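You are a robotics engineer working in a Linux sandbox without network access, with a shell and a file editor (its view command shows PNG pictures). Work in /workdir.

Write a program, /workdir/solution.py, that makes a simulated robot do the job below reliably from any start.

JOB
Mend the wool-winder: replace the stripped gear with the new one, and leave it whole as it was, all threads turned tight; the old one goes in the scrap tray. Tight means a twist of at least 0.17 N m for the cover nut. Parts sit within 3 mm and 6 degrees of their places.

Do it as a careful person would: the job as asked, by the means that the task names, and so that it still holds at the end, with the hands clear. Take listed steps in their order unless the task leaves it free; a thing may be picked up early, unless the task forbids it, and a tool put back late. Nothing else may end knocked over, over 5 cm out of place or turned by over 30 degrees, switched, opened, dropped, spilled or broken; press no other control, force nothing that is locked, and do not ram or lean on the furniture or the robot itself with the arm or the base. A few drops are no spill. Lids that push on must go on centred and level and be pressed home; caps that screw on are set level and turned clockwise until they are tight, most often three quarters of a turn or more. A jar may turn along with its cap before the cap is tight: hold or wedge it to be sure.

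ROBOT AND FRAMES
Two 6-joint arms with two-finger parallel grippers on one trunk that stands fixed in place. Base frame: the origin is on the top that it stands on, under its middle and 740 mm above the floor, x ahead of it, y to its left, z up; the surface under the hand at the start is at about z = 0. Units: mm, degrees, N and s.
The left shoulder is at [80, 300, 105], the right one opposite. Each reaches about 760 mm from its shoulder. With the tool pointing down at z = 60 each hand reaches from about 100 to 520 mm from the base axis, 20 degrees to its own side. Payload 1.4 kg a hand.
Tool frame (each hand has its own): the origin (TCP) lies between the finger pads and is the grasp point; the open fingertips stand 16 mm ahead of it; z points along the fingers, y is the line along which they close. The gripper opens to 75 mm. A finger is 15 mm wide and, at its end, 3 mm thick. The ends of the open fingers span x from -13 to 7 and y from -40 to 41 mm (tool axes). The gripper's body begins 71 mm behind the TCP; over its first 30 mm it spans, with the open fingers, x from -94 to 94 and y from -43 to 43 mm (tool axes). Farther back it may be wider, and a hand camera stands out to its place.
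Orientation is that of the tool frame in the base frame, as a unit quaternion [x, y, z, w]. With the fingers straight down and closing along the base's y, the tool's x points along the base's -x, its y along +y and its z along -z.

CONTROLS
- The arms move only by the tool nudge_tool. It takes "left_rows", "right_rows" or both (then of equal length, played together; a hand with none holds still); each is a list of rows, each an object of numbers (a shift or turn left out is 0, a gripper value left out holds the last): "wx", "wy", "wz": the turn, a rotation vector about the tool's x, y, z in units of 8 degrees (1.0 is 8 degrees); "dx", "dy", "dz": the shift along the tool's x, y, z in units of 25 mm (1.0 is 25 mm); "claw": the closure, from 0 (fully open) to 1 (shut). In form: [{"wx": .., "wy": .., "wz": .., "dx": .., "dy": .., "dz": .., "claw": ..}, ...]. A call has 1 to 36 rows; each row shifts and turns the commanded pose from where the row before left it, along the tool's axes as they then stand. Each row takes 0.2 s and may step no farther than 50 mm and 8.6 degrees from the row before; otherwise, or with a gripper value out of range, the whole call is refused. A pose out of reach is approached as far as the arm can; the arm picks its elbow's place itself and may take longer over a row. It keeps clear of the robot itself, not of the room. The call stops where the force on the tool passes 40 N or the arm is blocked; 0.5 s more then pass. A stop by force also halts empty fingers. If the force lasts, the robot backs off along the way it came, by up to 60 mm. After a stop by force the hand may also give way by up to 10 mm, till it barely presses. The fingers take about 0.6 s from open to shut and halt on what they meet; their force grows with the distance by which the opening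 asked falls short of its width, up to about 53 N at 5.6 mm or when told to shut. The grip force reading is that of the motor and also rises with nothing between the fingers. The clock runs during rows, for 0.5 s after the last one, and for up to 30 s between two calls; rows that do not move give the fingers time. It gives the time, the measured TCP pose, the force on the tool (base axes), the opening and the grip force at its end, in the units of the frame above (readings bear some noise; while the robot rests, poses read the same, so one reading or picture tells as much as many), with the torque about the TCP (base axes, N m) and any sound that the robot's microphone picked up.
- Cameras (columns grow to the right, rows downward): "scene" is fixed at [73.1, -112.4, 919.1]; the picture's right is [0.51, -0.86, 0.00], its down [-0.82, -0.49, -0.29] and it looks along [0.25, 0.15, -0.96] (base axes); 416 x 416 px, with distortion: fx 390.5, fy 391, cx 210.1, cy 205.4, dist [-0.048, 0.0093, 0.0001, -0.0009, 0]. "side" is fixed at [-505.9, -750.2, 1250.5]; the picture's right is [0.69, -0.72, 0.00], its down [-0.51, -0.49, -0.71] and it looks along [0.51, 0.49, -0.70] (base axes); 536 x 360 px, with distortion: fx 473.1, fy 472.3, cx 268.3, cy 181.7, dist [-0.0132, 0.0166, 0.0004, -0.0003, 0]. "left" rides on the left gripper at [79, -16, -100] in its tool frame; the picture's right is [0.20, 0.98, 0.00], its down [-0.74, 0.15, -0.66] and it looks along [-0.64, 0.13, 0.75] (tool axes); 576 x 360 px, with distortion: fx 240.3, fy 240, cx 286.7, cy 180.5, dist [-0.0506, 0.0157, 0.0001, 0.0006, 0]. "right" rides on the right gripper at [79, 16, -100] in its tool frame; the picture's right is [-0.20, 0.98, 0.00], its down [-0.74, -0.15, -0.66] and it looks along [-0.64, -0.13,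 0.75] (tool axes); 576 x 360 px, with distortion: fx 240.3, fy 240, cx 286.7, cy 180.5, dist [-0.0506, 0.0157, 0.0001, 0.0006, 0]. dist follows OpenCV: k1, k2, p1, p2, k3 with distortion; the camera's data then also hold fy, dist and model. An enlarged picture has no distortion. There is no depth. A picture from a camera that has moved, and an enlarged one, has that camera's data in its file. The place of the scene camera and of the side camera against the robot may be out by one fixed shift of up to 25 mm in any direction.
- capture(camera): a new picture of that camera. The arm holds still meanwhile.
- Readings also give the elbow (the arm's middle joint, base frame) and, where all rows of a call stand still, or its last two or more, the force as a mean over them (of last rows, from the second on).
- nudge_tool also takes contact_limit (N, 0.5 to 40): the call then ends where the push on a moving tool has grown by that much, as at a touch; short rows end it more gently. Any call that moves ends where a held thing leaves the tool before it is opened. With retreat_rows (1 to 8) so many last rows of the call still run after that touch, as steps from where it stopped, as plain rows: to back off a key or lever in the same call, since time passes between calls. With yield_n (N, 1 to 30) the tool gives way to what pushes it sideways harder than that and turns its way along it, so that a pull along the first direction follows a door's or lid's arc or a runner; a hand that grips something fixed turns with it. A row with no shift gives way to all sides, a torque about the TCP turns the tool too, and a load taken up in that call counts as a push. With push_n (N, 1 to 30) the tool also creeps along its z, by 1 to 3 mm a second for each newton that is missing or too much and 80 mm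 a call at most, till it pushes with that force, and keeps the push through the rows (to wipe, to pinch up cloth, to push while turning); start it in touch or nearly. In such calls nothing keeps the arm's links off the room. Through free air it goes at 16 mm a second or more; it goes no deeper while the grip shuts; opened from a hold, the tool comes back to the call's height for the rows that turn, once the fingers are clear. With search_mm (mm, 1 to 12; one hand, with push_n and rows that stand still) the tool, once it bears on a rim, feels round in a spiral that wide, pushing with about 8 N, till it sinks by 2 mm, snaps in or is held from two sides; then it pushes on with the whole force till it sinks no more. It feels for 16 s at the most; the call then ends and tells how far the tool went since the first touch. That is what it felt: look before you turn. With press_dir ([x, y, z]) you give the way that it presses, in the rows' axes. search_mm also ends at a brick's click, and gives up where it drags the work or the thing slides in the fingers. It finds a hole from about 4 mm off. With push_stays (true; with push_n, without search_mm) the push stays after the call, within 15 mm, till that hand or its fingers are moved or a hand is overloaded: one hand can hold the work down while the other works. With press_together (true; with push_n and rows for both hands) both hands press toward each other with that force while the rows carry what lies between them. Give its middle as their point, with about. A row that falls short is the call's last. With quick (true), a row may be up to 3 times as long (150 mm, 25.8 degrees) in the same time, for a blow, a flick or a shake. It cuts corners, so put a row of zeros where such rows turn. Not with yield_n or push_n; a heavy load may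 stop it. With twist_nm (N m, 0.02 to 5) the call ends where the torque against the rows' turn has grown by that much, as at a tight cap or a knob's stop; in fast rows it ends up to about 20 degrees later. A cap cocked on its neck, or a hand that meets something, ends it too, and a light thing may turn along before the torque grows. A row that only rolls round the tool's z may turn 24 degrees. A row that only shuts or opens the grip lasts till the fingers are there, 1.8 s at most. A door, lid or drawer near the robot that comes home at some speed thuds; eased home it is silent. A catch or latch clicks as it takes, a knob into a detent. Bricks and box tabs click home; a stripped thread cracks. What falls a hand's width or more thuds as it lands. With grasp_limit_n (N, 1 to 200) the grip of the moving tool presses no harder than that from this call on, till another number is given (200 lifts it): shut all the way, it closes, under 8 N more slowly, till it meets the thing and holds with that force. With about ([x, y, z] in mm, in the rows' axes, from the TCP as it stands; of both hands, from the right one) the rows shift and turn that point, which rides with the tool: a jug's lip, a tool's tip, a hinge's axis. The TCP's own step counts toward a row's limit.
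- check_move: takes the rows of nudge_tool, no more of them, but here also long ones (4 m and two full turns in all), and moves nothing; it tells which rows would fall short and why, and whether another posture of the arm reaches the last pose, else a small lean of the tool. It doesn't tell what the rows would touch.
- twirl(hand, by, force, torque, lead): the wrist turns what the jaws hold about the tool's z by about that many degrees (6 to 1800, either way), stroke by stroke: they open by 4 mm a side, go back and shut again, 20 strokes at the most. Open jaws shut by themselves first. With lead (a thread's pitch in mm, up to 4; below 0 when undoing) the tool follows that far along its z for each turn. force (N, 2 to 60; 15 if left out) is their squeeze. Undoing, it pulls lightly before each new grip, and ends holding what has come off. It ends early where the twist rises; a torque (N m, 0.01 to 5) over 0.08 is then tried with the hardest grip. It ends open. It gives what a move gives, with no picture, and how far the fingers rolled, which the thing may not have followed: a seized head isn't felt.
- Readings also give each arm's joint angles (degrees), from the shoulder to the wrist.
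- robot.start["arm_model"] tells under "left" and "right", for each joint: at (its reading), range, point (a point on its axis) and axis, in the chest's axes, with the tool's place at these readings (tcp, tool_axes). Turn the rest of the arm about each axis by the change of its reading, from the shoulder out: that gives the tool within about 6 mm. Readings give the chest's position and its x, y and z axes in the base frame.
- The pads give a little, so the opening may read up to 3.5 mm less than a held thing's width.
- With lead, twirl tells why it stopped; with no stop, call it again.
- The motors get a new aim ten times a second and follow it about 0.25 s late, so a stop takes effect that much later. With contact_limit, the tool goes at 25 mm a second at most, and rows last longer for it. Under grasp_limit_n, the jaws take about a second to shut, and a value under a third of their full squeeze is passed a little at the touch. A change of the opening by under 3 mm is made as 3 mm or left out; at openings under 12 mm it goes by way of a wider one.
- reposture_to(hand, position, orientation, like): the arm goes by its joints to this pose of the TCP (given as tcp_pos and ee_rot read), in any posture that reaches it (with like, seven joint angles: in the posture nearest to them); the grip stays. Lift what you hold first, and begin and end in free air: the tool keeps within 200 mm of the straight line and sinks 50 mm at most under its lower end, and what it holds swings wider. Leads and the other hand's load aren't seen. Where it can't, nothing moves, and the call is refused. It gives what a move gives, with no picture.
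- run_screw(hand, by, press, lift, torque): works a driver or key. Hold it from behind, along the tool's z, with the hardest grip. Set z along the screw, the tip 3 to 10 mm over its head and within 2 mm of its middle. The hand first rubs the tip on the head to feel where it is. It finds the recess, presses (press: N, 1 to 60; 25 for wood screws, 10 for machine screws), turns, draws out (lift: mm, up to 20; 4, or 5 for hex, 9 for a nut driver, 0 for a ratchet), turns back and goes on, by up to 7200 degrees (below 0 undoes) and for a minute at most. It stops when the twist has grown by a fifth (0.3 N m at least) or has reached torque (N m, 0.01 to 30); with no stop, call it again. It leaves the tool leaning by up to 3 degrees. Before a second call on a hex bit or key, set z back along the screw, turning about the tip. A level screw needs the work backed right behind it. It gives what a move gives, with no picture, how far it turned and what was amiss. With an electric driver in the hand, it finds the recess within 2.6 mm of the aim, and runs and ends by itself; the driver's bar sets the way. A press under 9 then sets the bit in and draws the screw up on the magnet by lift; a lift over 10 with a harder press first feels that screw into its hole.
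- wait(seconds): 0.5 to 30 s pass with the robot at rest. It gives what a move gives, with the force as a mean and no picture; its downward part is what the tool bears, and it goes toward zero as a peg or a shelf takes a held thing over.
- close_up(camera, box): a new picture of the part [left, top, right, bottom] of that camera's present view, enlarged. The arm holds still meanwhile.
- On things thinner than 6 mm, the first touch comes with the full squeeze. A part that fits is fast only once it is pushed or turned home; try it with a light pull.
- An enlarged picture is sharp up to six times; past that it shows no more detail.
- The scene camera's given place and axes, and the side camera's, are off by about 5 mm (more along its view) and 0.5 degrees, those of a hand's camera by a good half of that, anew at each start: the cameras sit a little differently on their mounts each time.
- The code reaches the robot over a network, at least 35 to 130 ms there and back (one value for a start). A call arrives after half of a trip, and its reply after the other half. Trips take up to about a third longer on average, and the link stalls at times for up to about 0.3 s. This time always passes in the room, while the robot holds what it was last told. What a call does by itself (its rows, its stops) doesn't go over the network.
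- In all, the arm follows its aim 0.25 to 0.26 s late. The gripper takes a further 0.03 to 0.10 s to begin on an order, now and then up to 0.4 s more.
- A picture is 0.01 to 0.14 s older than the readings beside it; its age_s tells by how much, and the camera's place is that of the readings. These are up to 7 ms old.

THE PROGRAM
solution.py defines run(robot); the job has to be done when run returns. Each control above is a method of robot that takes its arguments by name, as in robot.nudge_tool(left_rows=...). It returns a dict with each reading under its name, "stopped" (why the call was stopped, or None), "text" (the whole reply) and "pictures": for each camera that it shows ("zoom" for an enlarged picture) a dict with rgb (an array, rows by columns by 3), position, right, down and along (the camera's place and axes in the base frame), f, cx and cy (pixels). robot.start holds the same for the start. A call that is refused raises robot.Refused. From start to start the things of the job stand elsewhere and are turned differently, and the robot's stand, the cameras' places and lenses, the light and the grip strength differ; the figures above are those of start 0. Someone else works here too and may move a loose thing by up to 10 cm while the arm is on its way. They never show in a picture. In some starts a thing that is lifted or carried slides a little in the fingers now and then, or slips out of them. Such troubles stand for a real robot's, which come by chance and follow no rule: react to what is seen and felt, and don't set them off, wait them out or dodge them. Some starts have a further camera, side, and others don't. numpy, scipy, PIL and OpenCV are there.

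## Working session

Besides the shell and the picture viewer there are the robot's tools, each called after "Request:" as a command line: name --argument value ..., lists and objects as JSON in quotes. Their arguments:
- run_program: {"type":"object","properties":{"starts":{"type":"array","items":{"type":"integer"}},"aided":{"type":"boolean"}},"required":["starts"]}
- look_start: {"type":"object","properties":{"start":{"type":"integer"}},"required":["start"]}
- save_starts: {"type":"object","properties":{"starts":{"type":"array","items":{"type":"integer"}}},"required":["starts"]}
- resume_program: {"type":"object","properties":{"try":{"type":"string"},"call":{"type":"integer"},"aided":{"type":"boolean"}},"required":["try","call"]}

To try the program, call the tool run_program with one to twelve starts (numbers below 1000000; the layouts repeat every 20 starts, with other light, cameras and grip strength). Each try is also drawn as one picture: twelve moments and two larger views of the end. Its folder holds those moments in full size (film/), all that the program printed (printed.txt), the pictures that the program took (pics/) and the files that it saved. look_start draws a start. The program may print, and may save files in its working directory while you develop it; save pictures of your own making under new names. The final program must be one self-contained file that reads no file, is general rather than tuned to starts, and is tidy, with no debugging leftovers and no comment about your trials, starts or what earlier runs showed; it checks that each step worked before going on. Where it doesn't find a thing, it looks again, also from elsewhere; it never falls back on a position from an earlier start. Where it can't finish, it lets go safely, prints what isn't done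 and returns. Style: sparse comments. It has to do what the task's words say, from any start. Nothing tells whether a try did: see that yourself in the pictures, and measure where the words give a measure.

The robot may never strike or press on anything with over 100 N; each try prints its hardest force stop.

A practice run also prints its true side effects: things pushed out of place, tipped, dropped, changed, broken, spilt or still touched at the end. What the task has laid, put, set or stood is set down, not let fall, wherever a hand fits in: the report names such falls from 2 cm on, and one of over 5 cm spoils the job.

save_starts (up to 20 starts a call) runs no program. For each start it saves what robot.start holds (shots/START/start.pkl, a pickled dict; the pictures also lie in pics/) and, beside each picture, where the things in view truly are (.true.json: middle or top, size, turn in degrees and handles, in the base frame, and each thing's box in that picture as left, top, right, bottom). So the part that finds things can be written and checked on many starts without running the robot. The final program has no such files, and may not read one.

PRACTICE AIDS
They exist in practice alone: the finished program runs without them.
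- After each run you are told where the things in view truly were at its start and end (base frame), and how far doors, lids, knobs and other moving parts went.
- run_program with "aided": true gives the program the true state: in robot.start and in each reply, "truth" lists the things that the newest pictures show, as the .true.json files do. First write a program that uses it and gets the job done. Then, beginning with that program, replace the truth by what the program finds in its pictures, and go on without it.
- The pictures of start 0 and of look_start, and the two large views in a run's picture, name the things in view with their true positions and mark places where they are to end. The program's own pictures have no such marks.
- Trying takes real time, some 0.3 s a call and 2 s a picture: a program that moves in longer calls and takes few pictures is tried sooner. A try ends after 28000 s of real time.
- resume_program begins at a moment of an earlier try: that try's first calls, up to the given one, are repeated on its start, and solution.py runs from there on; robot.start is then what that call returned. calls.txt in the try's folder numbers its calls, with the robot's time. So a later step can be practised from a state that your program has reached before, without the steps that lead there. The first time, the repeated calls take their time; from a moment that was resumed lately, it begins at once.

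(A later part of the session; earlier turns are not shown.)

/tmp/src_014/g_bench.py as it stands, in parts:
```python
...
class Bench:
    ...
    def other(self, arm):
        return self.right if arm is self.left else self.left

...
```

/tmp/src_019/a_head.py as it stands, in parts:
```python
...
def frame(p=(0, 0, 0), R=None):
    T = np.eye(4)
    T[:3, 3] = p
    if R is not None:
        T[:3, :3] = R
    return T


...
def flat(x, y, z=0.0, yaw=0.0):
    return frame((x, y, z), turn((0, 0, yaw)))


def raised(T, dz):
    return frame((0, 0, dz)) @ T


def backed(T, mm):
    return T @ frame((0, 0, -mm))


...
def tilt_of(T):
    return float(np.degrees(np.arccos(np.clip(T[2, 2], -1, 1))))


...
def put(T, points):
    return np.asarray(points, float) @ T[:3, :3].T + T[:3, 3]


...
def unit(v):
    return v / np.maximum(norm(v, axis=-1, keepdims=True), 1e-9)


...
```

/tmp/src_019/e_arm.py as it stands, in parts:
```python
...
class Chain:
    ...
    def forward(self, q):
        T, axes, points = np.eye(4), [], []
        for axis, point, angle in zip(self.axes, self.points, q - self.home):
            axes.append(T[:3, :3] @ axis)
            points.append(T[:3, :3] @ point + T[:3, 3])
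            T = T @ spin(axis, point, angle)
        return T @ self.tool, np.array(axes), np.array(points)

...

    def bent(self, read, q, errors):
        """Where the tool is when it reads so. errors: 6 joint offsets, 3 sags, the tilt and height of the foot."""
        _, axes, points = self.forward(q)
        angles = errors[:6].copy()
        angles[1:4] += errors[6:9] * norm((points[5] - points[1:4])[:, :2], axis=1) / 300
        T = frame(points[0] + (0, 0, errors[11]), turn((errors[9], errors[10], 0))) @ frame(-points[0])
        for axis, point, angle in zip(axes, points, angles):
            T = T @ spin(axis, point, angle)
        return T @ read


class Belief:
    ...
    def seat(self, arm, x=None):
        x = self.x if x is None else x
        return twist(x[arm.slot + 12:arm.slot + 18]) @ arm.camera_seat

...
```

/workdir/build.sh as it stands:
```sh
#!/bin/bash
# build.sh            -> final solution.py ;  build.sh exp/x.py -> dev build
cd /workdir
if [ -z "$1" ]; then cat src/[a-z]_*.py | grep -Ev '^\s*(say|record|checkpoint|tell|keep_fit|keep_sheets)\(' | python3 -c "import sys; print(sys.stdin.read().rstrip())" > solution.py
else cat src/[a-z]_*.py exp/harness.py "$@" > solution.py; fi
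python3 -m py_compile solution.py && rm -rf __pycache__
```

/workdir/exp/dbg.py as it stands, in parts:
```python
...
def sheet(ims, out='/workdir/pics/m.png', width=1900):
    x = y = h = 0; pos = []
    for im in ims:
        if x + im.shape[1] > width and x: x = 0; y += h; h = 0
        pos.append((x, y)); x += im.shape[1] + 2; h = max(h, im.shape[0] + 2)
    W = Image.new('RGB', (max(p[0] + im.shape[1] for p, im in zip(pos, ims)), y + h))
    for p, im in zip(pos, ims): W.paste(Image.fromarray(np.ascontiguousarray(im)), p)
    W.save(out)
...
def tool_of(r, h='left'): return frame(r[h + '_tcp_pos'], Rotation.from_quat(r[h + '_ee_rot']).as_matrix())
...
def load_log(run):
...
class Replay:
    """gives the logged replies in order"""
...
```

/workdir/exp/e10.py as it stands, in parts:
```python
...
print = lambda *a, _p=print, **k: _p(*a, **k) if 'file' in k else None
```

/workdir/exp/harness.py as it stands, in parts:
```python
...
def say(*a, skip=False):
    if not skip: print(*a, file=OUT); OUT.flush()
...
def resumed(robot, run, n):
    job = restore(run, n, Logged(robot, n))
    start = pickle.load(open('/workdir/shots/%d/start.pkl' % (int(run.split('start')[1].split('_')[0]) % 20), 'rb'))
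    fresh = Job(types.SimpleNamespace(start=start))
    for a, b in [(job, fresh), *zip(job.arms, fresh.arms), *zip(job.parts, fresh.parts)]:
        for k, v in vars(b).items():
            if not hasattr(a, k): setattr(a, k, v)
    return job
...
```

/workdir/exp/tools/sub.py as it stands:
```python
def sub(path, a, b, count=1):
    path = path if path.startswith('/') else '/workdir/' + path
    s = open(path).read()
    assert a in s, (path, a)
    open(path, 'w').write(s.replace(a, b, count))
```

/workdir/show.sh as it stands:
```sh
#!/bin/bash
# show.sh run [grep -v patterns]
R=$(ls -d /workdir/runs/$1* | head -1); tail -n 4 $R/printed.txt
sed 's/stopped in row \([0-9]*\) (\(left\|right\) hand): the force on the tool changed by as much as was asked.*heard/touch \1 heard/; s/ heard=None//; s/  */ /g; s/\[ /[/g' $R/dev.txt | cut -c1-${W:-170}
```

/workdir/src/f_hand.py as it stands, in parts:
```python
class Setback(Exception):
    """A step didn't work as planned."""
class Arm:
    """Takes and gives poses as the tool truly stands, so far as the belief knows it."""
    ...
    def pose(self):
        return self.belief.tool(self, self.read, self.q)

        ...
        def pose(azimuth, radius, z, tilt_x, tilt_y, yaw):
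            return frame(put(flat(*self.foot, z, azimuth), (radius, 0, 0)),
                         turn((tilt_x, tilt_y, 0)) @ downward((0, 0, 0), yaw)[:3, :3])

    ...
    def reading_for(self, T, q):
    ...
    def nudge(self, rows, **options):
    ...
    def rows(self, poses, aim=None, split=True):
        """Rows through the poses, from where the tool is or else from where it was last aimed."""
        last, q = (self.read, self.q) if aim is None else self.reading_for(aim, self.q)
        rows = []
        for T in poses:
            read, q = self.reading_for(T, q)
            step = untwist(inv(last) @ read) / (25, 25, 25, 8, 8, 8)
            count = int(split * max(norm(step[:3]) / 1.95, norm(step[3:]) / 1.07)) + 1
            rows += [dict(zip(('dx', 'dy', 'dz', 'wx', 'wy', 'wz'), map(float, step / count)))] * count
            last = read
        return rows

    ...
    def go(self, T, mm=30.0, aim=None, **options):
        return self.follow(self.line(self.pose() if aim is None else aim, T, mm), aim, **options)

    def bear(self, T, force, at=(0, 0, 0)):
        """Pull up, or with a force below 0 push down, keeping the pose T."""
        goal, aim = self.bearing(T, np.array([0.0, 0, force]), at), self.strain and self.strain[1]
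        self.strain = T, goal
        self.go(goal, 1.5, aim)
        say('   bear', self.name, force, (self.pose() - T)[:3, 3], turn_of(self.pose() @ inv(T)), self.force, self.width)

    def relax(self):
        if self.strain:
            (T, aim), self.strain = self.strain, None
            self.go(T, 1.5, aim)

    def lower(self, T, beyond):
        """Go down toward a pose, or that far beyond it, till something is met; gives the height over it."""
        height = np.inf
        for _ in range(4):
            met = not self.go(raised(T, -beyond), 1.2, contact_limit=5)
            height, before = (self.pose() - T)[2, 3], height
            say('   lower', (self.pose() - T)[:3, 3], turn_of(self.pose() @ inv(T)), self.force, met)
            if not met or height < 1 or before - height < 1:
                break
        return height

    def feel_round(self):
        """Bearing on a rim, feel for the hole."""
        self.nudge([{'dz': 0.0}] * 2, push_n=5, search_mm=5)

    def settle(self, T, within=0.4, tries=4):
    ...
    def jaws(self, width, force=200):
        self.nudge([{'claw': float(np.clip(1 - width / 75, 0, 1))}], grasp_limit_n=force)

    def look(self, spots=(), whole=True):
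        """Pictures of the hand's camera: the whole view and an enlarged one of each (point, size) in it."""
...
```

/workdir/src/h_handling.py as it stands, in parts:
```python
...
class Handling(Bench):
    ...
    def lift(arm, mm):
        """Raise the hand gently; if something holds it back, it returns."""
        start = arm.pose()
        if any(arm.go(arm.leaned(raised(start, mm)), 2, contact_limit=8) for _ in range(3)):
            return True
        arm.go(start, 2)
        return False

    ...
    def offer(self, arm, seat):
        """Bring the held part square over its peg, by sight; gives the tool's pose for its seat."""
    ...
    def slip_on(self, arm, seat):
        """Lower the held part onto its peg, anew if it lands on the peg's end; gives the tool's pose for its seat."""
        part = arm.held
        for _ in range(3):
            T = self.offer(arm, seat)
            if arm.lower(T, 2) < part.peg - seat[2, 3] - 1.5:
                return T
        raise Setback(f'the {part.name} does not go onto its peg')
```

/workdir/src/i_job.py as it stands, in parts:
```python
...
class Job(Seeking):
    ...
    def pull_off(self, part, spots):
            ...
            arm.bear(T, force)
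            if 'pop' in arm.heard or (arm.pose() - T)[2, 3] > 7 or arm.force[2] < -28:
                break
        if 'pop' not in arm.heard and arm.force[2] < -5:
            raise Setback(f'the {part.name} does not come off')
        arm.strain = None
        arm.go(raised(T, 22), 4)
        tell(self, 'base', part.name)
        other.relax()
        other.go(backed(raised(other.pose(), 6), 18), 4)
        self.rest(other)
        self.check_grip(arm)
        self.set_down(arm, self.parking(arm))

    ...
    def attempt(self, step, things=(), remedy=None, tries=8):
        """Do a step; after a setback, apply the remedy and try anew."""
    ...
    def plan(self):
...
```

```bash
cd /workdir; for d in runs/01[5-9]*; do s=${d##*/}; awk -v s=$s '/^===== /{step=$2" "$3" "$4; on=0} /offer/{on=1} /lower/{ if(on){ gsub(/\[ */,"["); gsub(/ *\]/,"]"); printf "%s %s %s\n", s, step, $4}}' $d/dev.txt; done | sed 's/\]//' | awk '$2=="screw_on" && $5<4'; W=150 ./show.sh 019_start104 | grep -n "screw_on\|SETBACK" | head -20
```

```text
018_start25 screw_on cover nut 2.43
018_start25 screw_on cover nut 2.25
018_start55 screw_on cover nut 0.38
018_start55 screw_on cover nut 0.58
018_start55 screw_on cover nut 0.31
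018_start55 screw_on cover nut 0.34
018_start55 screw_on cover nut 0.56
018_start55 screw_on cover nut 0.38
018_start55 screw_on cover nut 0.4
4:drops [('screw_on', 3), ('lift_off', 6), ('lay_on', 7)]
188:SETBACK the stripped gear has slipped out 
235:SETBACK the new gear has slipped out 
325:===== screw_on cover nut n 759 t 1080 15:44:59
378:== checkpoint 879 screw_on t=1293
379:===== screw_on cover nut n 879 t 1293 15:57:27
387:SETBACK the cover nut has slipped out 
413:===== screw_on cover nut n 943 t 1378 16:00:34
487:== checkpoint 1167 screw_on t=1680
```

```bash
cd /workdir; cp -r src /tmp/src_020; cat /tmp/sub.py; python3 - <<'E'
exec(open('/tmp/sub.py').read())
sub('src/f_hand.py','''    def feel_round(self):
        """Bearing on a rim, feel for the hole."""
        self.nudge([{'dz': 0.0}] * 2, push_n=5, search_mm=5)
''','''    def feel_down(self, T, within):
        """Bearing on a rim over a pose, feel for the hole; False if the tool doesn't get that near its height."""
        for _ in range(3):
            self.nudge([{'dz': 0.0}] * 2, push_n=5, search_mm=5)
            if self.lower(raised(self.pose(), (T - self.pose())[2, 3]), 2) < within:
                return True
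        return False
''')
sub('src/f_hand.py','''    def lower(self, T, beyond):''','''    def draw_off(self):
        """Turn a push into a pull straight up, till the tool has left what it bore on."""
        T = self.strain[0] if self.strain else self.pose()
        for force in range(3, 16, 3):
            self.bear(T, force)
            if (self.pose() - T)[2, 3] > 4:
                break
        self.strain = None
        self.go(backed(raised(self.pose(), 6), 18), 4)

    def lower(self, T, beyond):''')
sub('src/i_job.py','''        other.relax()
        other.go(backed(raised(other.pose(), 6), 18), 4)
''','''        other.draw_off()
''')
sub('src/f_hand.py','''            read, q = self.reading_for(T, q)
            step =''','''            read, q = self.reading_for(T, q)
            read = self.chain.eased(read, q)
            step =''')
sub('src/e_arm.py','''    def bent(self''','''    def eased(self, T, q):
        """The pose that has these joint angles, with the wrist bent no farther than it can be."""
        excess = q[3] - self.limits[3, 1] + 0.5
        return self.forward(q - excess * np.eye(6)[3])[0] if excess > 0 else T

    def bent(self''')
sub('src/h_handling.py','''        """Lower the held part onto its peg, anew if it lands on the peg's end; gives the tool's pose for its seat."""
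        part = arm.held
        for _ in range(3):
            T = self.offer(arm, seat)
            if arm.lower(T, 2) < part.peg - seat[2, 3] - 1.5:
                return T
''','''        """Lower the held part onto its peg, a loose one all the way; gives the tool's pose for its seat."""
        part = arm.held
        loose, peg = part in (self.new, self.cover), part.peg - seat[2, 3]
        for _ in range(3):
            T = self.offer(arm, seat)
            if arm.lower(T, 2) < (4 if loose else peg - 1.5) or loose and arm.feel_down(T, 4):
                return T
            if not self.lift(arm, max(3, peg + 4 - (arm.pose() - T)[2, 3])):
                break
''')
E
cat /tmp/dry.sh; cat exp/mock.py; cat exp/full.py; ls exp
```

```text
def sub(path, a, b, count=1):
    path = path if path.startswith('/') else '/workdir/' + path
    s = open(path).read()
    assert a in s, (path, a)
    open(path, 'w').write(s.replace(a, b, count))
cd /workdir; export OMP_NUM_THREADS=1; python3 exp/mock.py $1 > /tmp/m1.txt 2>&1 & python3 exp/mock.py $2 > /tmp/m2.txt 2>&1; wait; cat /tmp/m1.txt /tmp/m2.txt | cut -c1-200
exec(open('/workdir/exp/dbg.py').read())
import traceback
say = lambda *a, **k: None
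checkpoint = tell = lambda *a, **k: None
class Mock:
    Refused = RuntimeError
    def __init__(s, st):
        s.start, s.n, s.t, s.notes, s.job = st, 0, 0, [], None
        s.state = {k: v for k, v in st.items() if k.startswith(('left_', 'right_'))}; s.step = ''; s.high = {}; s.foot = 999
    def check_move(s, **kw): return {'text': 'every row is in reach'}
    def nudge_tool(s, left_rows=None, right_rows=None, **kw):
        job = s.job; s.n += 1
        arm = job.left if left_rows else job.right; rows = left_rows or right_rows; T, q, w = arm.read, arm.q, arm.width; worst = 99; poses = []
        for r in rows:
            v = np.array([r.get(k, 0) for k in ('dx', 'dy', 'dz', 'wx', 'wy', 'wz')]) * (25, 25, 25, 8, 8, 8)
            assert norm(v[:3]) <= 50 and norm(v[3:]) <= 8.6
            T = T @ twist(v); q2 = arm.chain.solve(T, q); q = q if q2 is None else q2; worst = min(worst, -50 if q2 is None else arm.chain.slack(q)); poses.append(T)
            if 'claw' in r: w = 75 * (1 - r['claw']); w = (arm.gripped if arm.held else s.gripped) if r['claw'] == 1 else w
            if arm.held:
                P = put(T @ arm.held.T, arm.held.skin); s.high[arm.held.name] = max(s.high.get(arm.held.name, 0), P[:, 2].min())
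                s.foot = min(s.foot, *(norm(P[:, :2] - a.foot, axis=1).min() for a in job.arms))
        g = min(arm.off_shoulder(P, w) for P in poses)
        if g < -3: s.notes.append('%s %s shoulder %.0f at %s' % (s.step, arm.name, g, brief(T)))
        s.t += 0.5 + 0.2 * len(rows)
        if worst < 0: s.notes.append('%s %s limit %.0f at %s' % (s.step, arm.name, worst, brief(T)))
        c = job.clearance(arm.other.skin(), poses, w, None, 30)
        if c < 8: s.notes.append('%s hands %.0f' % (s.step, c))
        if len(rows) > 3 and not s.quiet:
            skip = [p for p in job.parts if norm((job.pose_of(p) - T)[:2, 3]) < 4 or norm((job.pose_of(p) - poses[0])[:2, 3]) < 4 or p is s.target]
            c = job.clearance(job.obstacles(arm, skip), poses[1:], w)
            if c < 1.5: s.notes.append('%s %s clearance %.1f at %s' % (s.step, arm.name, c, brief(poses[0]) + brief(T) + str([p.name for p in job.parts if p.holder is not arm and job.clearance(put(job.pose_of(p), p.skin), poses[1:], w) < 1.5])))
            if arm.held and norm((T - poses[0])[:2, 3]) > 15:
                c = job.clearance(job.obstacles(arm), poses[1:], w, arm.held)
                if c < 2: s.notes.append('%s %s load clearance %.1f at %s' % (s.step, arm.name, c, brief(poses[0]) + brief(T)))
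        h = arm.name + '_'
        s.state.update({h + 'tcp_pos': T[:3, 3], h + 'ee_rot': Rotation.from_matrix(T[:3, :3]).as_quat(), h + 'grip_width': w, h + 'joint angles': np.insert(q, 2, 0), 'right_force': [0, 0, 20]})
        return dict(s.state, stopped=None, heard='')
    gripped, quiet, target = 0, False, None
def mock_job(s):
    st = pickle.load(open(f'/workdir/shots/{s}/start.pkl', 'rb')); robot = Mock(st); job = robot.job = true_job(s, robot)
    job.sight_winder = job.sight = job.spot = job.sight_tray = job.seated = lambda *a, **k: True
    job.look_round = lambda *a: None
    def grip(arm, part, width, force): robot.gripped = arm.gripped = width; arm.jaws(0); robot.gripped = 0
    job.grip = grip; turn_nut = job.turn_nut
    def turning(nut, T, by, push=0, **kw):
        r = turn_nut(nut, T, by); job.left.torque = np.array([0, 0, 0.4 * (nut.T[2, 3] < NUT_FOOT - 0.01 and by < 0)]); return r
    job.turn_nut = turning; job.nut_comes_off = lambda nut, T: job.assign(nut, job.left) or job.lift(job.left, 11)
    job.seated = lambda p: max(job.off_seat(p)[:2]) < 2.8
    for arm in job.arms:
        def lower(T, beyond, arm=arm):
            robot.quiet = True; arm.go(raised(T, THREAD * (arm.held in job.nuts and T[2, 3] > 50)), 5); robot.quiet = False; return 0
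        def bear(T, force, at=0, arm=arm): arm.heard += 'pop snap'; arm.strain = T, T
        arm.lower, arm.bear, arm.find_fingertips, arm.look = lower, bear, lambda: True, lambda *a, **k: [None]
    return job
def dry(s):
    job = mock_job(s); t0 = time.time(); places = []
    job.withdraw()
    for what, step, *things in job.plan()[1:]:
        job.robot.step = what[:18]
        try: step(*things)
        except Setback as e: job.robot.notes.append('%s SETBACK %s' % (what, e)); break
        if things and things[0].holder is None: places.append('%s(%.0f,%.0f)' % (things[0].name.split()[-1], *things[0].T[:2, 3]))
    else: job.withdraw()
    print(s, 'calls', job.robot.n, 't %.0f' % job.robot.t, 'cpu %.0f' % (time.time() - t0), *places)
    print('    high', {k.split()[-1] + k[0]: int(v) for k, v in job.robot.high.items()}, 'foot %.0f' % job.robot.foot)
    for n in list(dict.fromkeys(job.robot.notes))[:6]: print('    ', n)
    return job
if __name__ == '__main__' and sys.argv[1:]:
    for s in sys.argv[1:]: dry(int(s)); sys.stdout.flush()

def run(robot):
    job = Job(Logged(robot))
    job.work(job.plan())
base.py
bundle.py
dbg.py
drops.py
e1.py
e10.py
e11.py
e2.py
e3.py
e4.py
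e5.py
e6.py
e7.py
e8.py
e9.py
full.py
harness.py
mock.py
tools
vis0.py
```

```bash
cd /workdir; cat exp/e11.py; cat > exp/hybrid.py <<'E'

import glob
from PIL import Image
E
sed -n '/^def load_log/,/^def replay/p' exp/dbg.py >> exp/hybrid.py; cat >> exp/hybrid.py <<'E'
class Clumsy(Job): pass
class Hybrid:
    """logged replies up to call m, then the live robot"""
    def __init__(s, robot, run, n, m):
        s.live, s.old, s.m, s.start, s.Refused = robot, Replay(run, n), m, robot.start, robot.Refused
    def __getattr__(s, name):
        return getattr(s.old if s.old.n < s.m else s.live, name)
def hybrid(robot, run, n, m): return resumed(Hybrid(robot, run, n, m), run, n)
E
cat > exp/e12.py <<'E'

def run(robot):
    job = hybrid(robot, '020_start129', 94, 136)
    s = job.plan()[2]
    job.attempt(s[1], s[2:], job.recover, 1)
E
./build.sh exp/hybrid.py exp/e12.py; sed -n 130,140p runs/020_start129/calls.txt | cut -c1-100
```

```text
def run(robot):
    import re
    job = Job(Logged(robot)); out = []; rng = np.random.default_rng(1)
    job.right.jaws(30)
    for arm in job.arms:
        az = 10 if arm is job.right else -20
        cases = [(z, roll, 0, 0) for z in (20, 33, 48, 65, 85, 110) for roll in range(-110, 111, 10)] if arm is job.right else []
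        cases += [(rng.uniform(20, 120), rng.uniform(-110, 110), rng.uniform(-30, 10), rng.uniform(-15, 15)) for _ in range(50)]
        cases += [(z, roll, 0, 0) for z in (33, 65) for roll in range(-110, 111, 20)] if arm is job.left else []
        for z, roll, a, b in cases:
            def pose(r): return flat(*arm.foot, z, az) @ frame((r, 0, 0), turn((b, a, 0))) @ downward((0, 0, 0), roll)
            radii = np.linspace(170, 77, 32) + (30 if a else 0) * np.linspace(1, 0, 32)
            lead = arm.line(arm.pose(), pose(215), 900, 200)
            try: rows = arm.rows(lead + [pose(r) for r in radii], split=False)
            except Setback: continue
            t = robot.check_move(**{arm.name + '_rows': rows[:36]})['text']
            m = re.search(r'row (\d+): ([^;]*);', t)
            k = int(m.group(1)) - len(lead) - 1 if m else None
            out.append((arm.name, az, z, roll, a, b, k, m and m.group(2), [pose(r) for r in radii]))
    pickle.dump(out, open('guard.pkl', 'wb'))
130 196.0 s nudge_tool
131 197.2 s nudge_tool
132 198.4 s nudge_tool
133 199.7 s nudge_tool
134 200.9 s nudge_tool
135 202.5 s nudge_tool
136 202.6 s capture
137 210.5 s nudge_tool
138 214.8 s nudge_tool
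139 216.8 s nudge_tool
140 224.1 s nudge_tool
```

Request:
resume_program --try "020_start129" --call 136 --aided true

```text
start 129: the program ran to its end; ended at 245 s after 9 calls; force stops 0; side effects: ww wheel is still touched; picture: runs/021_start129/film.png
truly, at the start (base frame, mm): winder base middle [281.0, 212.0, 52.0], turned -89.0 degrees; gear cover middle [281.0, 227.0, 48.0], turned -89.0 degrees; drive gear middle [280.0, 264.0, 38.0], turned -89.0 degrees; new gear middle [264.0, -209.0, 15.0], turned -101.0 degrees; cover nut middle [279.0, 318.0, 53.0], turned -89.0 degrees; cover nut middle [282.0, 136.0, 53.0], turned -89.0 degrees; hand wheel middle [280.0, 264.0, 65.0], turned -89.0 degrees; winding cone middle [281.0, 189.0, 84.0], turned -78.0 degrees; stripped gear middle [281.0, 219.0, 29.0], turned -81.0 degrees; scrap top [166.0, -118.0, 10.0], turned -113.0 degrees; winder leaflet middle [580.0, 130.0, 133.0], turned -90.0 degrees; project board middle [313.0, 38.0, 3.0], turned -92.0 degrees; scrap tray middle [166.0, -118.0, 17.0], turned -113.0 degrees; project board middle [520.0, 130.0, -207.0], turned -90.0 degrees
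truly, at the end (base frame, mm): winder base middle [269.0, 165.0, 52.0], turned -90.0 degrees; gear cover middle [269.0, 180.0, 48.0], turned -90.0 degrees; drive gear middle [269.0, 218.0, 38.0], turned -90.0 degrees; new gear middle [264.0, -209.0, 15.0], turned -101.0 degrees; spindle gear middle [269.0, 142.0, 38.0], turned -79.0 degrees; cover nut middle [270.0, 271.0, 53.0], turned -90.0 degrees; cover nut middle [268.0, 89.0, 53.0], turned -90.0 degrees; hand wheel middle [284.0, 269.0, 88.0], turned -89.0 degrees; winding cone middle [361.0, 12.0, 44.0], turned -77.0 degrees; stripped gear middle [269.0, 173.0, 29.0], turned -83.0 degrees; scrap top [166.0, -118.0, 10.0], turned -113.0 degrees; project board middle [314.0, 39.0, 3.0], turned -92.0 degrees; winder leaflet middle [580.0, 130.0, 133.0], turned -90.0 degrees; scrap tray middle [166.0, -118.0, 17.0], turned -113.0 degrees; project board middle [520.0, 130.0, -207.0], turned -90.0 degrees
Setback: the hand was stopped on its way
```

```bash
cd /workdir; W=200 ./show.sh 021_start129 | tail -n 16; python3 - <<'E'
exec(open('/workdir/exp/dbg.py').read())
for l in load_log('021_start129'):
    if l['n']>=135 and l['kw'].get('right_rows'):
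        r=l['rep']; T=tool_of(r,'right')
        print(l['n'],'at',T[:3,3],'tilt %.1f'%(180-tilt_of(T)),'F',r['right_force'],r['right_grip_width'],[(t['centre'],t['tilt']) for t in r.get('truth') or [] if 'base' in t['name']],(r['stopped'] or '')[:14])
E
```

```text
 bear left 12 [0.18 0.39 1.61] [0.33 -0.48 0. ] [1.5 -0.2 -7. ] 52.9
 bear left 16 [0.18 0.49 1.71] [0.33 -0.32 0. ] [-0.7 -0.1 -10. ] 52.9
 bear left 20 [0.48 0.79 2.11] [0.33 -0.32 0. ] [-0.2 -0.2 -13. ] 52.9
 [134] heard=pop
 bear left 24 [1.03 2.38 6.61] [0.9 -0.87 0.33] [-1.9 -1.5 -0.7] 52.9
 truth winder base [281.0, 213.0, 51.0] -89.0 0 [6.0, 97.0]
 truth hand wheel [283.0, 269.0, 88.0] -89.0 2 [68.0, 108.0]
 bear right 3 [0.3 -1.12 0.14] [-0.71 -0.38 0.21] [0.6 1.4 -1.7] 0.0
 bear right 6 [-0.1 -0.7 0.82] [-0.59 -0.62 0.12] [-1. -0.7 -2. ] 0.1
 bear right 9 [0.2 -0.68 1.81] [-0.57 -0.57 0.02] [0.4 0.4 -3.7] 0.1
 bear right 12 [0.89 -0.57 2.2 ] [-0.6 -0.78 -0.07] [-0.8 0.6 -4.5] 0.3
 bear right 15 [0.99 -0.55 2.8 ] [-0.64 -0.93 -0.02] [-0.6 -0.3 -5.1] 0.4
SETBACK the hand was stopped on its way 
 truth winder base [269.0, 165.0, 52.0] -90.0 0 [6.0, 97.0]
 truth hand wheel [284.0, 269.0, 88.0] -89.0 2 [68.0, 108.0]
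== checkpoint 145 setback t=244
pictures 2 calls 18
137 at [282.3 132.1  78.7] tilt 52.5 F [2.4, 3.7, 3.4] 0.0 [([281.0, 212.0, 52.0], 0)] 
138 at [285.3 130.7  81.2] tilt 52.3 F [0.6, 1.4, -1.7] 0.0 [([281.0, 211.0, 52.0], 0)] 
139 at [284.9 131.1  81.9] tilt 52.5 F [-1.0, -0.7, -2.0] 0.1 [([281.0, 211.0, 52.0], 0)] 
140 at [285.2 131.1  82.9] tilt 52.5 F [0.4, 0.4, -3.7] 0.1 [([281.0, 211.0, 52.0], 0)] 
141 at [285.9 131.2  83.3] tilt 52.5 F [-0.8, 0.6, -4.5] 0.3 [([281.0, 211.0, 52.0], 0)] 
142 at [286.  131.2  83.9] tilt 52.6 F [-0.6, -0.3, -5.1] 0.4 [([281.0, 211.0, 52.0], 0)] 
143 at [277.5 112.2  89.5] tilt 50.3 F [0.9, 2.9, -12.0] 0.8 [([274.0, 190.0, 54.0], 1)] 
144 at [ 211.  -473.8   97.6] tilt 8.5 F [1.4, 0.2, 0.1] 0.0 [([269.0, 165.0, 52.0], 0)] 
```

View /workdir/runs/021_start129/film.png

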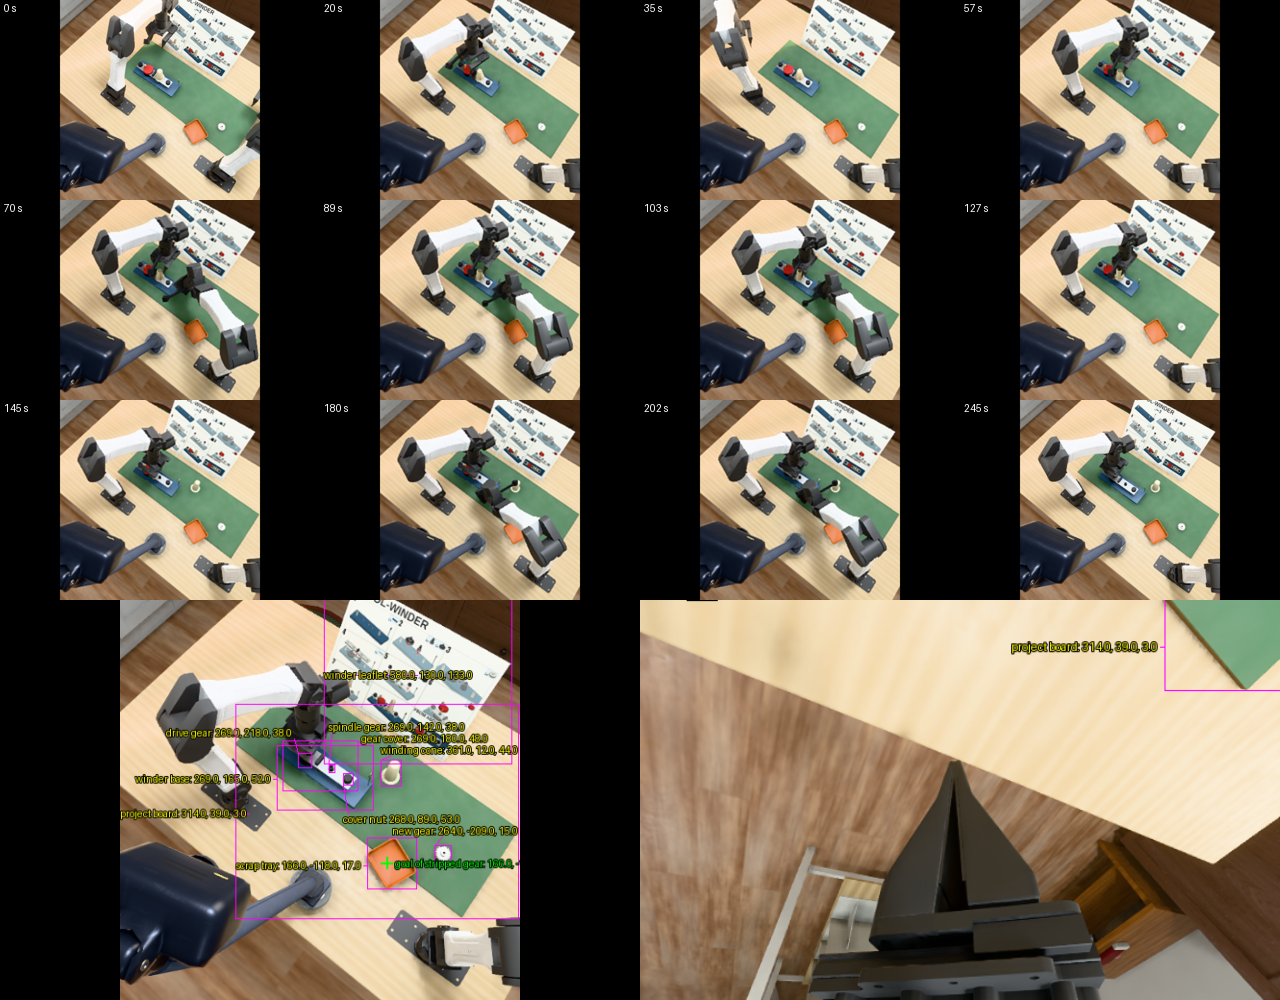

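```bash
cd /workdir; cat > exp/e12.py <<'E'

def draw_off(self):
    def state(tag):
        say(tag, self.pose()[:3, 3], self.force, self.width, [t['centre'] for t in self.robot.last['truth'] if 'base' in t['name']])
        self.look([(put(self.pose(), (0, 0, 16)), 40)], False)
    state('held'); self.relax(); state('relaxed')
    self.go(raised(self.pose(), 6), 2); state('up')
    self.jaws(13); state('open')
    for _ in range(3):
        self.go(backed(raised(self.pose(), 3), 5), 2); state('up')
Arm.draw_off = draw_off
def run(robot):
    job = hybrid(robot, '020_start129', 94, 136)
    s = job.plan()[2]
    job.attempt(s[1], s[2:], job.recover, 1)
E
./build.sh exp/hybrid.py exp/e12.py
```

```text
(no output)
```

Request:
resume_program --try "020_start129" --call 136 --aided true

```text
start 129: the program ran to its end; ended at 241 s after 16 calls; force stops 0; side effects: ww wheel is still touched; picture: runs/022_start129/film.png
truly, at the start (base frame, mm): winder base middle [281.0, 212.0, 52.0], turned -89.0 degrees; gear cover middle [281.0, 227.0, 48.0], turned -89.0 degrees; drive gear middle [280.0, 264.0, 38.0], turned -89.0 degrees; new gear middle [264.0, -209.0, 15.0], turned -101.0 degrees; cover nut middle [279.0, 318.0, 53.0], turned -89.0 degrees; cover nut middle [282.0, 136.0, 53.0], turned -89.0 degrees; hand wheel middle [280.0, 264.0, 65.0], turned -89.0 degrees; winding cone middle [281.0, 189.0, 84.0], turned -78.0 degrees; stripped gear middle [281.0, 219.0, 29.0], turned -81.0 degrees; scrap top [166.0, -118.0, 10.0], turned -113.0 degrees; winder leaflet middle [580.0, 130.0, 133.0], turned -90.0 degrees; project board middle [313.0, 38.0, 3.0], turned -92.0 degrees; scrap tray middle [166.0, -118.0, 17.0], turned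 -113.0 degrees; project board middle [520.0, 130.0, -207.0], turned -90.0 degrees
truly, at the end (base frame, mm): winder base middle [269.0, 182.0, 52.0], turned -93.0 degrees; gear cover middle [270.0, 197.0, 48.0], turned -93.0 degrees; drive gear middle [271.0, 234.0, 38.0], turned -93.0 degrees; new gear middle [264.0, -209.0, 15.0], turned -101.0 degrees; spindle gear middle [268.0, 159.0, 38.0], turned -81.0 degrees; cover nut middle [274.0, 288.0, 53.0], turned -92.0 degrees; cover nut middle [266.0, 106.0, 53.0], turned -92.0 degrees; hand wheel middle [284.0, 269.0, 88.0], turned -89.0 degrees; winding cone middle [361.0, 12.0, 44.0], turned -77.0 degrees; stripped gear middle [269.0, 189.0, 29.0], turned -85.0 degrees; scrap top [166.0, -118.0, 10.0], turned -113.0 degrees; project board middle [313.0, 39.0, 3.0], turned -92.0 degrees; winder leaflet middle [580.0, 130.0, 133.0], turned -90.0 degrees; scrap tray middle [166.0, -118.0, 17.0], turned -113.0 degrees; project board middle [520.0, 130.0, -207.0], turned -90.0 degrees
Setback: the hand was stopped on its way
```

```bash
cd /workdir; W=200 ./show.sh 022_start129 | tail -n 16; ls runs/022_start129/pics; python3 - <<'E'
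exec(open('/workdir/exp/dbg.py').read())
fs=sorted(f for f in glob.glob('/workdir/runs/022_start129/pics/*zoom*.png'))[:6]
sheet([(255*(np.array(Image.open(f).convert('RGB'))/255.)**0.55).astype(np.uint8) for f in fs],width=1750)
E
```

```text
 bear left 20 [0.48 0.79 2.11] [0.33 -0.32 0. ] [-0.2 -0.2 -13. ] 52.9
 [134] heard=pop
 bear left 24 [1.03 2.38 6.61] [0.9 -0.87 0.33] [-1.9 -1.5 -0.7] 52.9
 truth winder base [281.0, 213.0, 51.0] -89.0 0 [6.0, 97.0]
 truth hand wheel [283.0, 269.0, 88.0] -89.0 2 [68.0, 108.0]
held [279.91 126.15 64.27] [-0.3 0. 18.6] 0.0 [[281.0, 213.0, 51.0]]
relaxed [283.12 129.97 74.85] [0.9 -0.2 2.6] 0.0 [[281.0, 212.0, 52.0]]
up [282.5 127.9 76.28] [1.3 2. -2. ] 0.0 [[280.0, 210.0, 52.0]]
open [283.28 131.08 80.29] [0.66 1.99 0.55] 12.8 [[280.0, 210.0, 52.0]]
up [280.14 125.61 81.22] [1.1 3.8 -2.5] 12.9 [[278.0, 204.0, 52.0]]
up [276.81 119.23 81.78] [2.5 5. -3.6] 13.0 [[275.0, 197.0, 52.0]]
up [273.08 111.65 82.38] [0. 1.5 -2.9] 13.0 [[272.0, 189.0, 52.0]]
SETBACK the hand was stopped on its way 
 truth winder base [269.0, 182.0, 52.0] -93.0 0 [6.0, 97.0]
 truth hand wheel [284.0, 269.0, 88.0] -89.0 2 [68.0, 108.0]
== checkpoint 152 setback t=241
163_left.json
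163_left.png
164_zoom.json
164_zoom.png
168_zoom.json
168_zoom.png
170_zoom.json
170_zoom.png
172_zoom.json
172_zoom.png
174_zoom.json
174_zoom.png
176_zoom.json
176_zoom.png
179_zoom.json
179_zoom.png
181_left.json
181_left.png
```

View /workdir/pics/m.png

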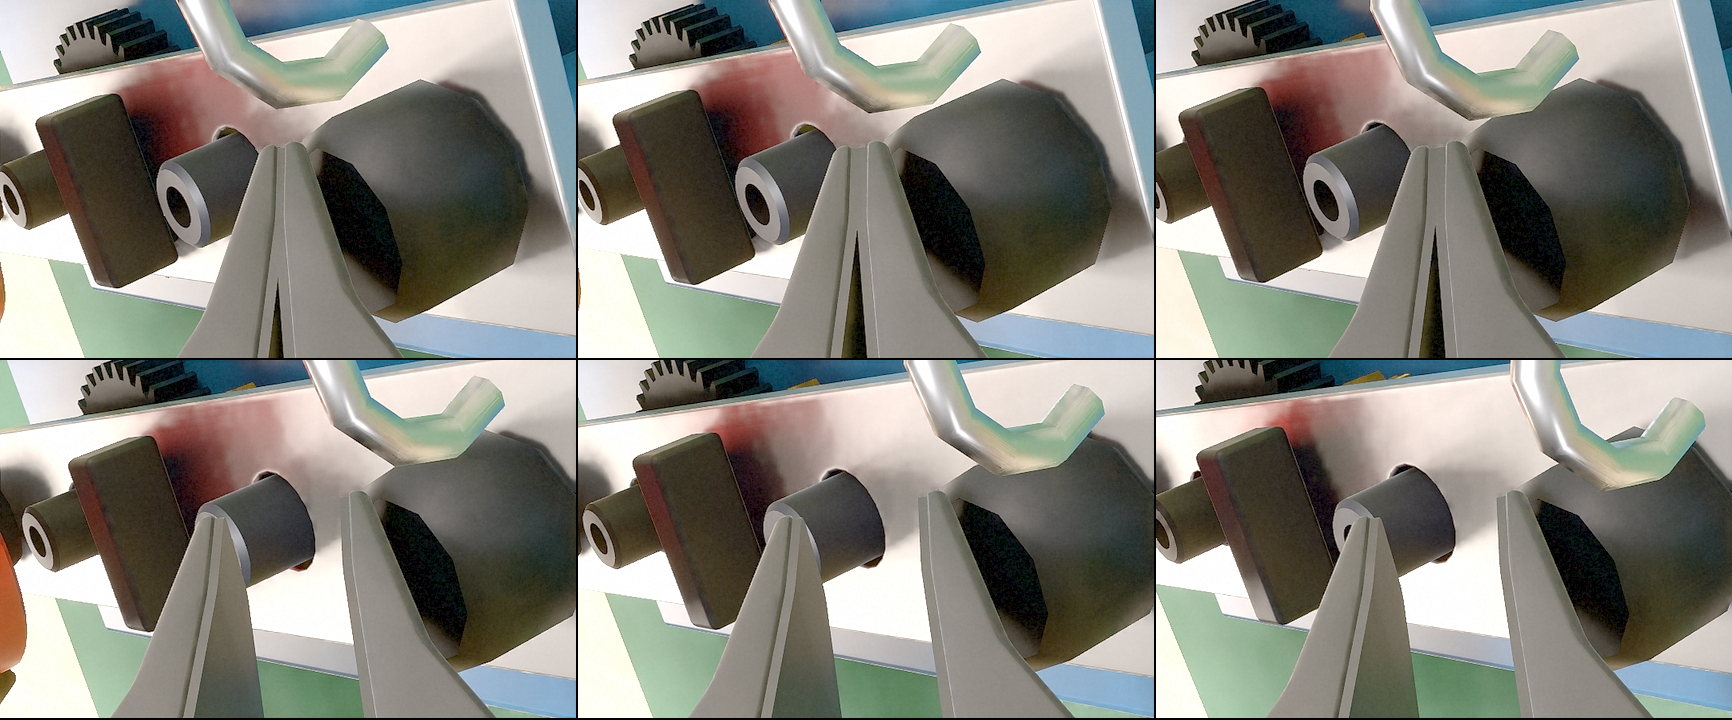

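```bash
cd /workdir; cat > exp/e12.py <<'E'

def draw_off(self):
    def state(tag):
        say(tag, self.pose()[:3, 3], self.force, self.width, [t['centre'] for t in self.robot.last['truth'] if 'base' in t['name']])
        self.other.look([(put(self.pose(), (0, 0, 16)), 40)], False)
    state('held'); self.relax(); state('relaxed')
    side = unit(np.cross((0, 0, 1), self.pose()[:3, 2]))
    for _ in range(3):
        self.go(backed(raised(self.pose(), 8), -5), 2); state('forward up')
    for a in (15, -30, 15):
        self.go(raised(self.pose(), 4) @ flat(0, 0, 0, a), 2); state('roll')
    raise Setback('end')
Arm.draw_off = draw_off
def run(robot):
    job = hybrid(robot, '020_start129', 94, 136)
    s = job.plan()[2]
    job.attempt(s[1], s[2:], job.recover, 1)
E
./build.sh exp/hybrid.py exp/e12.py
```

```text
(no output)
```

Request:
resume_program --try "020_start129" --call 136 --aided true

```text
start 129: the program ran to its end; ended at 235 s after 17 calls; force stops 0; side effects: ww wheel is still touched; picture: runs/023_start129/film.png
truly, at the start (base frame, mm): winder base middle [281.0, 212.0, 52.0], turned -89.0 degrees; gear cover middle [281.0, 227.0, 48.0], turned -89.0 degrees; drive gear middle [280.0, 264.0, 38.0], turned -89.0 degrees; new gear middle [264.0, -209.0, 15.0], turned -101.0 degrees; cover nut middle [279.0, 318.0, 53.0], turned -89.0 degrees; cover nut middle [282.0, 136.0, 53.0], turned -89.0 degrees; hand wheel middle [280.0, 264.0, 65.0], turned -89.0 degrees; winding cone middle [281.0, 189.0, 84.0], turned -78.0 degrees; stripped gear middle [281.0, 219.0, 29.0], turned -81.0 degrees; scrap top [166.0, -118.0, 10.0], turned -113.0 degrees; winder leaflet middle [580.0, 130.0, 133.0], turned -90.0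 degrees; project board middle [313.0, 38.0, 3.0], turned -92.0 degrees; scrap tray middle [166.0, -118.0, 17.0], turned -113.0 degrees; project board middle [520.0, 130.0, -207.0], turned -90.0 degrees
truly, at the end (base frame, mm): winder base middle [281.0, 212.0, 52.0], turned -89.0 degrees; gear cover middle [281.0, 227.0, 48.0], turned -89.0 degrees; drive gear middle [280.0, 264.0, 38.0], turned -89.0 degrees; new gear middle [264.0, -209.0, 15.0], turned -101.0 degrees; spindle gear middle [281.0, 189.0, 38.0], turned -78.0 degrees; cover nut middle [279.0, 318.0, 53.0], turned -89.0 degrees; cover nut middle [282.0, 136.0, 53.0], turned -90.0 degrees; hand wheel middle [284.0, 269.0, 88.0], turned -89.0 degrees; winding cone middle [361.0, 12.0, 44.0], turned -77.0 degrees; stripped gear middle [281.0, 219.0, 29.0], turned -82.0 degrees; scrap top [166.0, -118.0, 10.0], turned -113.0 degrees; project board middle [314.0, 39.0, 3.0], turned -92.0 degrees; winder leaflet middle [580.0, 130.0, 133.0], turned -90.0 degrees; scrap tray middle [166.0, -118.0, 17.0], turned -113.0 degrees; project board middle [520.0, 130.0, -207.0], turned -90.0 degrees
Setback: end
```

```bash
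cd /workdir; W=200 ./show.sh 023_start129 | tail -n 12; python3 - <<'E'
exec(open('/workdir/exp/dbg.py').read())
fs=sorted(f for f in glob.glob('/workdir/runs/023_start129/pics/*zoom*.png'))[:6]
sheet([(255*(np.array(Image.open(f).convert('RGB'))/255.)**0.55).astype(np.uint8) for f in fs],width=1750)
E
```

```text
held [279.91 126.15 64.27] [-0.3 0. 18.6] 0.0 [[281.0, 213.0, 51.0]]
relaxed [283.93 129.57 75.17] [1.4 1.9 0.8] 0.0 [[281.0, 212.0, 52.0]]
forward up [283.92 130.08 75.21] [-2.3 -4.6 3. ] 0.0 [[281.0, 212.0, 52.0]]
forward up [283.83 130.69 75.57] [-1.4 -3.7 1.5] 0.0 [[281.0, 212.0, 52.0]]
forward up [285.22 130.6 76.13] [-2.2 -3.8 0.8] 0.1 [[281.0, 212.0, 52.0]]
roll [285.68 132.77 81.73] [0.2 0.2 -0.6] 0.0 [[281.0, 212.0, 52.0]]
roll [286.08 133.58 86.89] [0.2 0.1 -1.2] 0.0 [[281.0, 212.0, 52.0]]
roll [286.66 134.66 92.76] [-0.2 -1.5 0.4] 0.0 [[281.0, 212.0, 52.0]]
SETBACK end 
 truth winder base [281.0, 212.0, 52.0] -89.0 0 [6.0, 97.0]
 truth hand wheel [284.0, 269.0, 88.0] -89.0 2 [68.0, 108.0]
== checkpoint 153 setback t=234
```

View /workdir/pics/m.png

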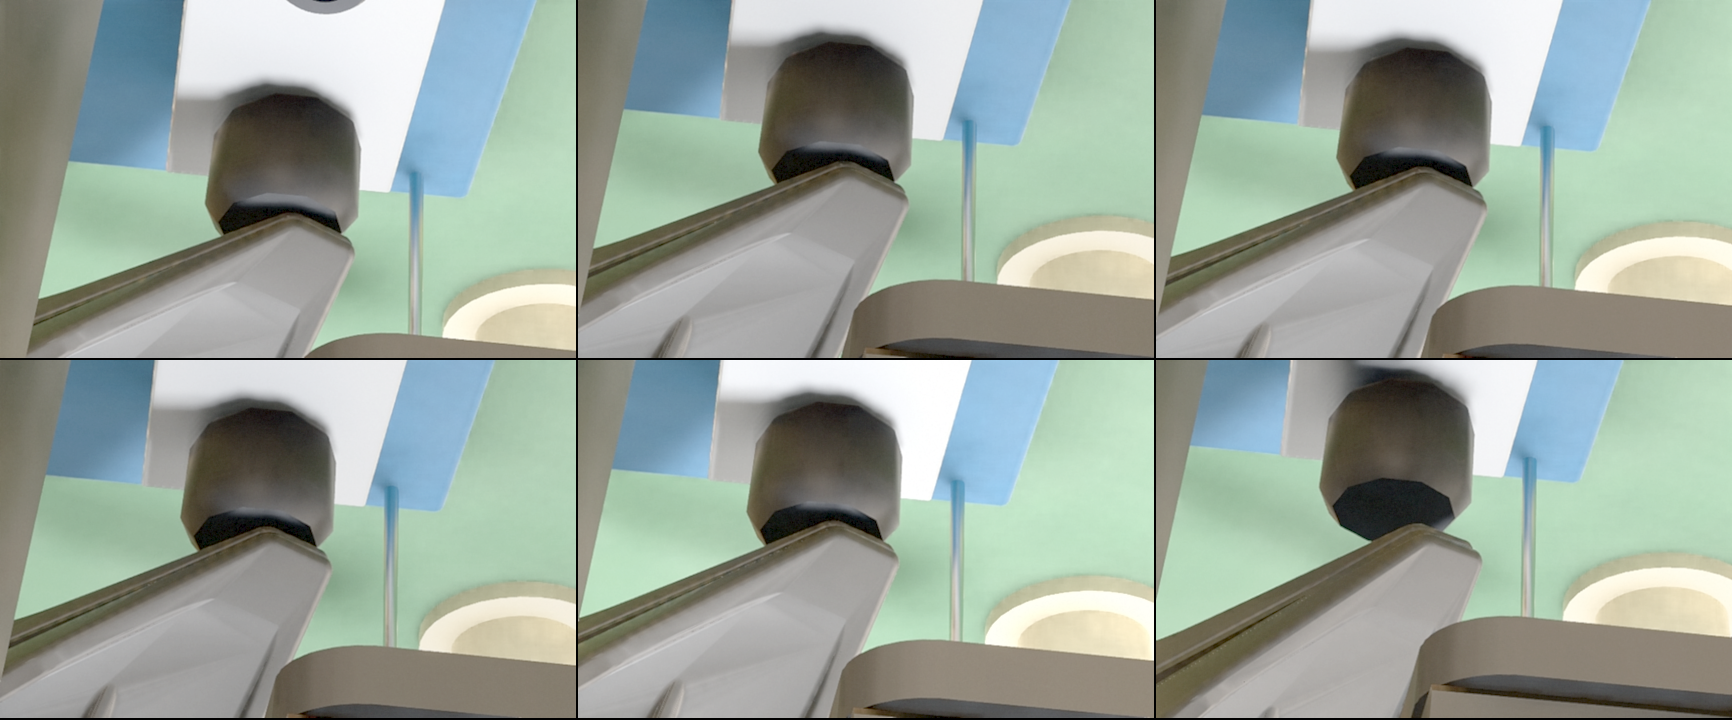

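```bash
cd /workdir; python3 - <<'E'
exec(open('/tmp/sub.py').read())
s=open('src/f_hand.py').read()
a=s.index('    def draw_off'); b=s.index('    def lower(')
s=s[:a]+'''    def draw_off(self):
        """Leave what the tool bears on; fingertips that have caught in it are rolled free."""
        self.relax()
        start = self.pose()
        for roll in (0, 0, 15, -15, 20, -20):
            self.go(frame(self.pose()[:3, 3] + (0, 0, 6), start[:3, :3]) @ flat(0, 0, 2, roll), 2)
            say('   draw off', roll, (self.pose() - start)[:3, 3], self.force)
            if (self.pose() - start)[2, 3] > 3.5:
                break
        self.go(backed(raised(start, 10), 15), 4)

'''+s[b:]
open('src/f_hand.py','w').write(s)
E
cat > exp/e12.py <<'E'

def run(robot):
    job = hybrid(robot, '020_start129', 94, 136)
    s = job.plan()[2]
    job.attempt(s[1], s[2:], job.recover, 1)
E
./build.sh exp/hybrid.py exp/e12.py
```

```text
(no output)
```

Request:
resume_program --try "020_start129" --call 136 --aided true

```text
start 129: the program ran to its end; ended at 249 s after 16 calls; force stops 0; side effects: none; picture: runs/024_start129/film.png
truly, at the start (base frame, mm): winder base middle [281.0, 212.0, 52.0], turned -89.0 degrees; gear cover middle [281.0, 227.0, 48.0], turned -89.0 degrees; drive gear middle [280.0, 264.0, 38.0], turned -89.0 degrees; new gear middle [264.0, -209.0, 15.0], turned -101.0 degrees; cover nut middle [279.0, 318.0, 53.0], turned -89.0 degrees; cover nut middle [282.0, 136.0, 53.0], turned -89.0 degrees; hand wheel middle [280.0, 264.0, 65.0], turned -89.0 degrees; winding cone middle [281.0, 189.0, 84.0], turned -78.0 degrees; stripped gear middle [281.0, 219.0, 29.0], turned -81.0 degrees; scrap top [166.0, -118.0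, 10.0], turned -113.0 degrees; winder leaflet middle [580.0, 130.0, 133.0], turned -90.0 degrees; project board middle [313.0, 38.0, 3.0], turned -92.0 degrees; scrap tray middle [166.0, -118.0, 17.0], turned -113.0 degrees; project board middle [520.0, 130.0, -207.0], turned -90.0 degrees
truly, at the end (base frame, mm): winder base middle [280.0, 210.0, 52.0], turned -90.0 degrees; gear cover middle [280.0, 225.0, 48.0], turned -90.0 degrees; drive gear middle [280.0, 262.0, 38.0], turned -90.0 degrees; new gear middle [264.0, -209.0, 15.0], turned -101.0 degrees; spindle gear middle [280.0, 187.0, 38.0], turned -79.0 degrees; cover nut middle [280.0, 316.0, 53.0], turned -90.0 degrees; cover nut middle [281.0, 134.0, 53.0], turned -92.0 degrees; hand wheel middle [363.0, 470.0, 19.0], turned -89.0 degrees; winding cone middle [361.0, 12.0, 44.0], turned -77.0 degrees; stripped gear middle [280.0, 217.0, 29.0], turned -83.0 degrees; scrap top [166.0, -118.0, 10.0], turned -113.0 degrees; winder leaflet middle [580.0, 130.0, 133.0], turned -90.0 degrees; scrap tray middle [166.0, -118.0, 17.0], turned -113.0 degrees; project board middle [313.0, 39.0, 3.0], turned -92.0 degrees
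```

```bash
cd /workdir; W=200 ./show.sh 024_start129 | tail -n 14
```

```text
 [134] heard=pop
 bear left 24 [1.03 2.38 6.61] [0.9 -0.87 0.33] [-1.9 -1.5 -0.7] 52.9
 truth winder base [281.0, 213.0, 51.0] -89.0 0 [6.0, 97.0]
 truth hand wheel [283.0, 269.0, 88.0] -89.0 2 [68.0, 108.0]
 draw off 0 [0.68 -0.18 0.78] [0.1 3.3 -1. ]
 draw off 0 [0.08 -0.17 1.27] [2.1 3.5 -1.4]
 draw off 15 [0.16 -1.56 4.16] [0.6 -0.4 -0.7]
 sight 144 hand wheel 0.76 213 [0.18 -0.28 0.09 -0.4 0.1 -2.67] (285.1 270.1 69.7 yaw -92.1 tilt 2.4)
 sight 146 hand wheel 0.67 213 [0. 0.19 -0.24 0.04 0.09 -0.02] (363.5 470.7 21.7 yaw -92.1 tilt 0.6)
 [148] touch 12
 lower [0.07 0.37 0.76] [0.17 0.27 -0.23] [-0.7 0.3 0.1] True
 sight 151 hand wheel 0.67 247 [0.01 -0.1 -0.26 -0.2 0.08 0.39] (363.7 469.2 0.5 yaw -91.9 tilt 0.5)
 truth hand wheel [363.0, 470.0, 19.0] -89.0 0 [0.0, 38.0]
== checkpoint 152 pull_off t=248
```

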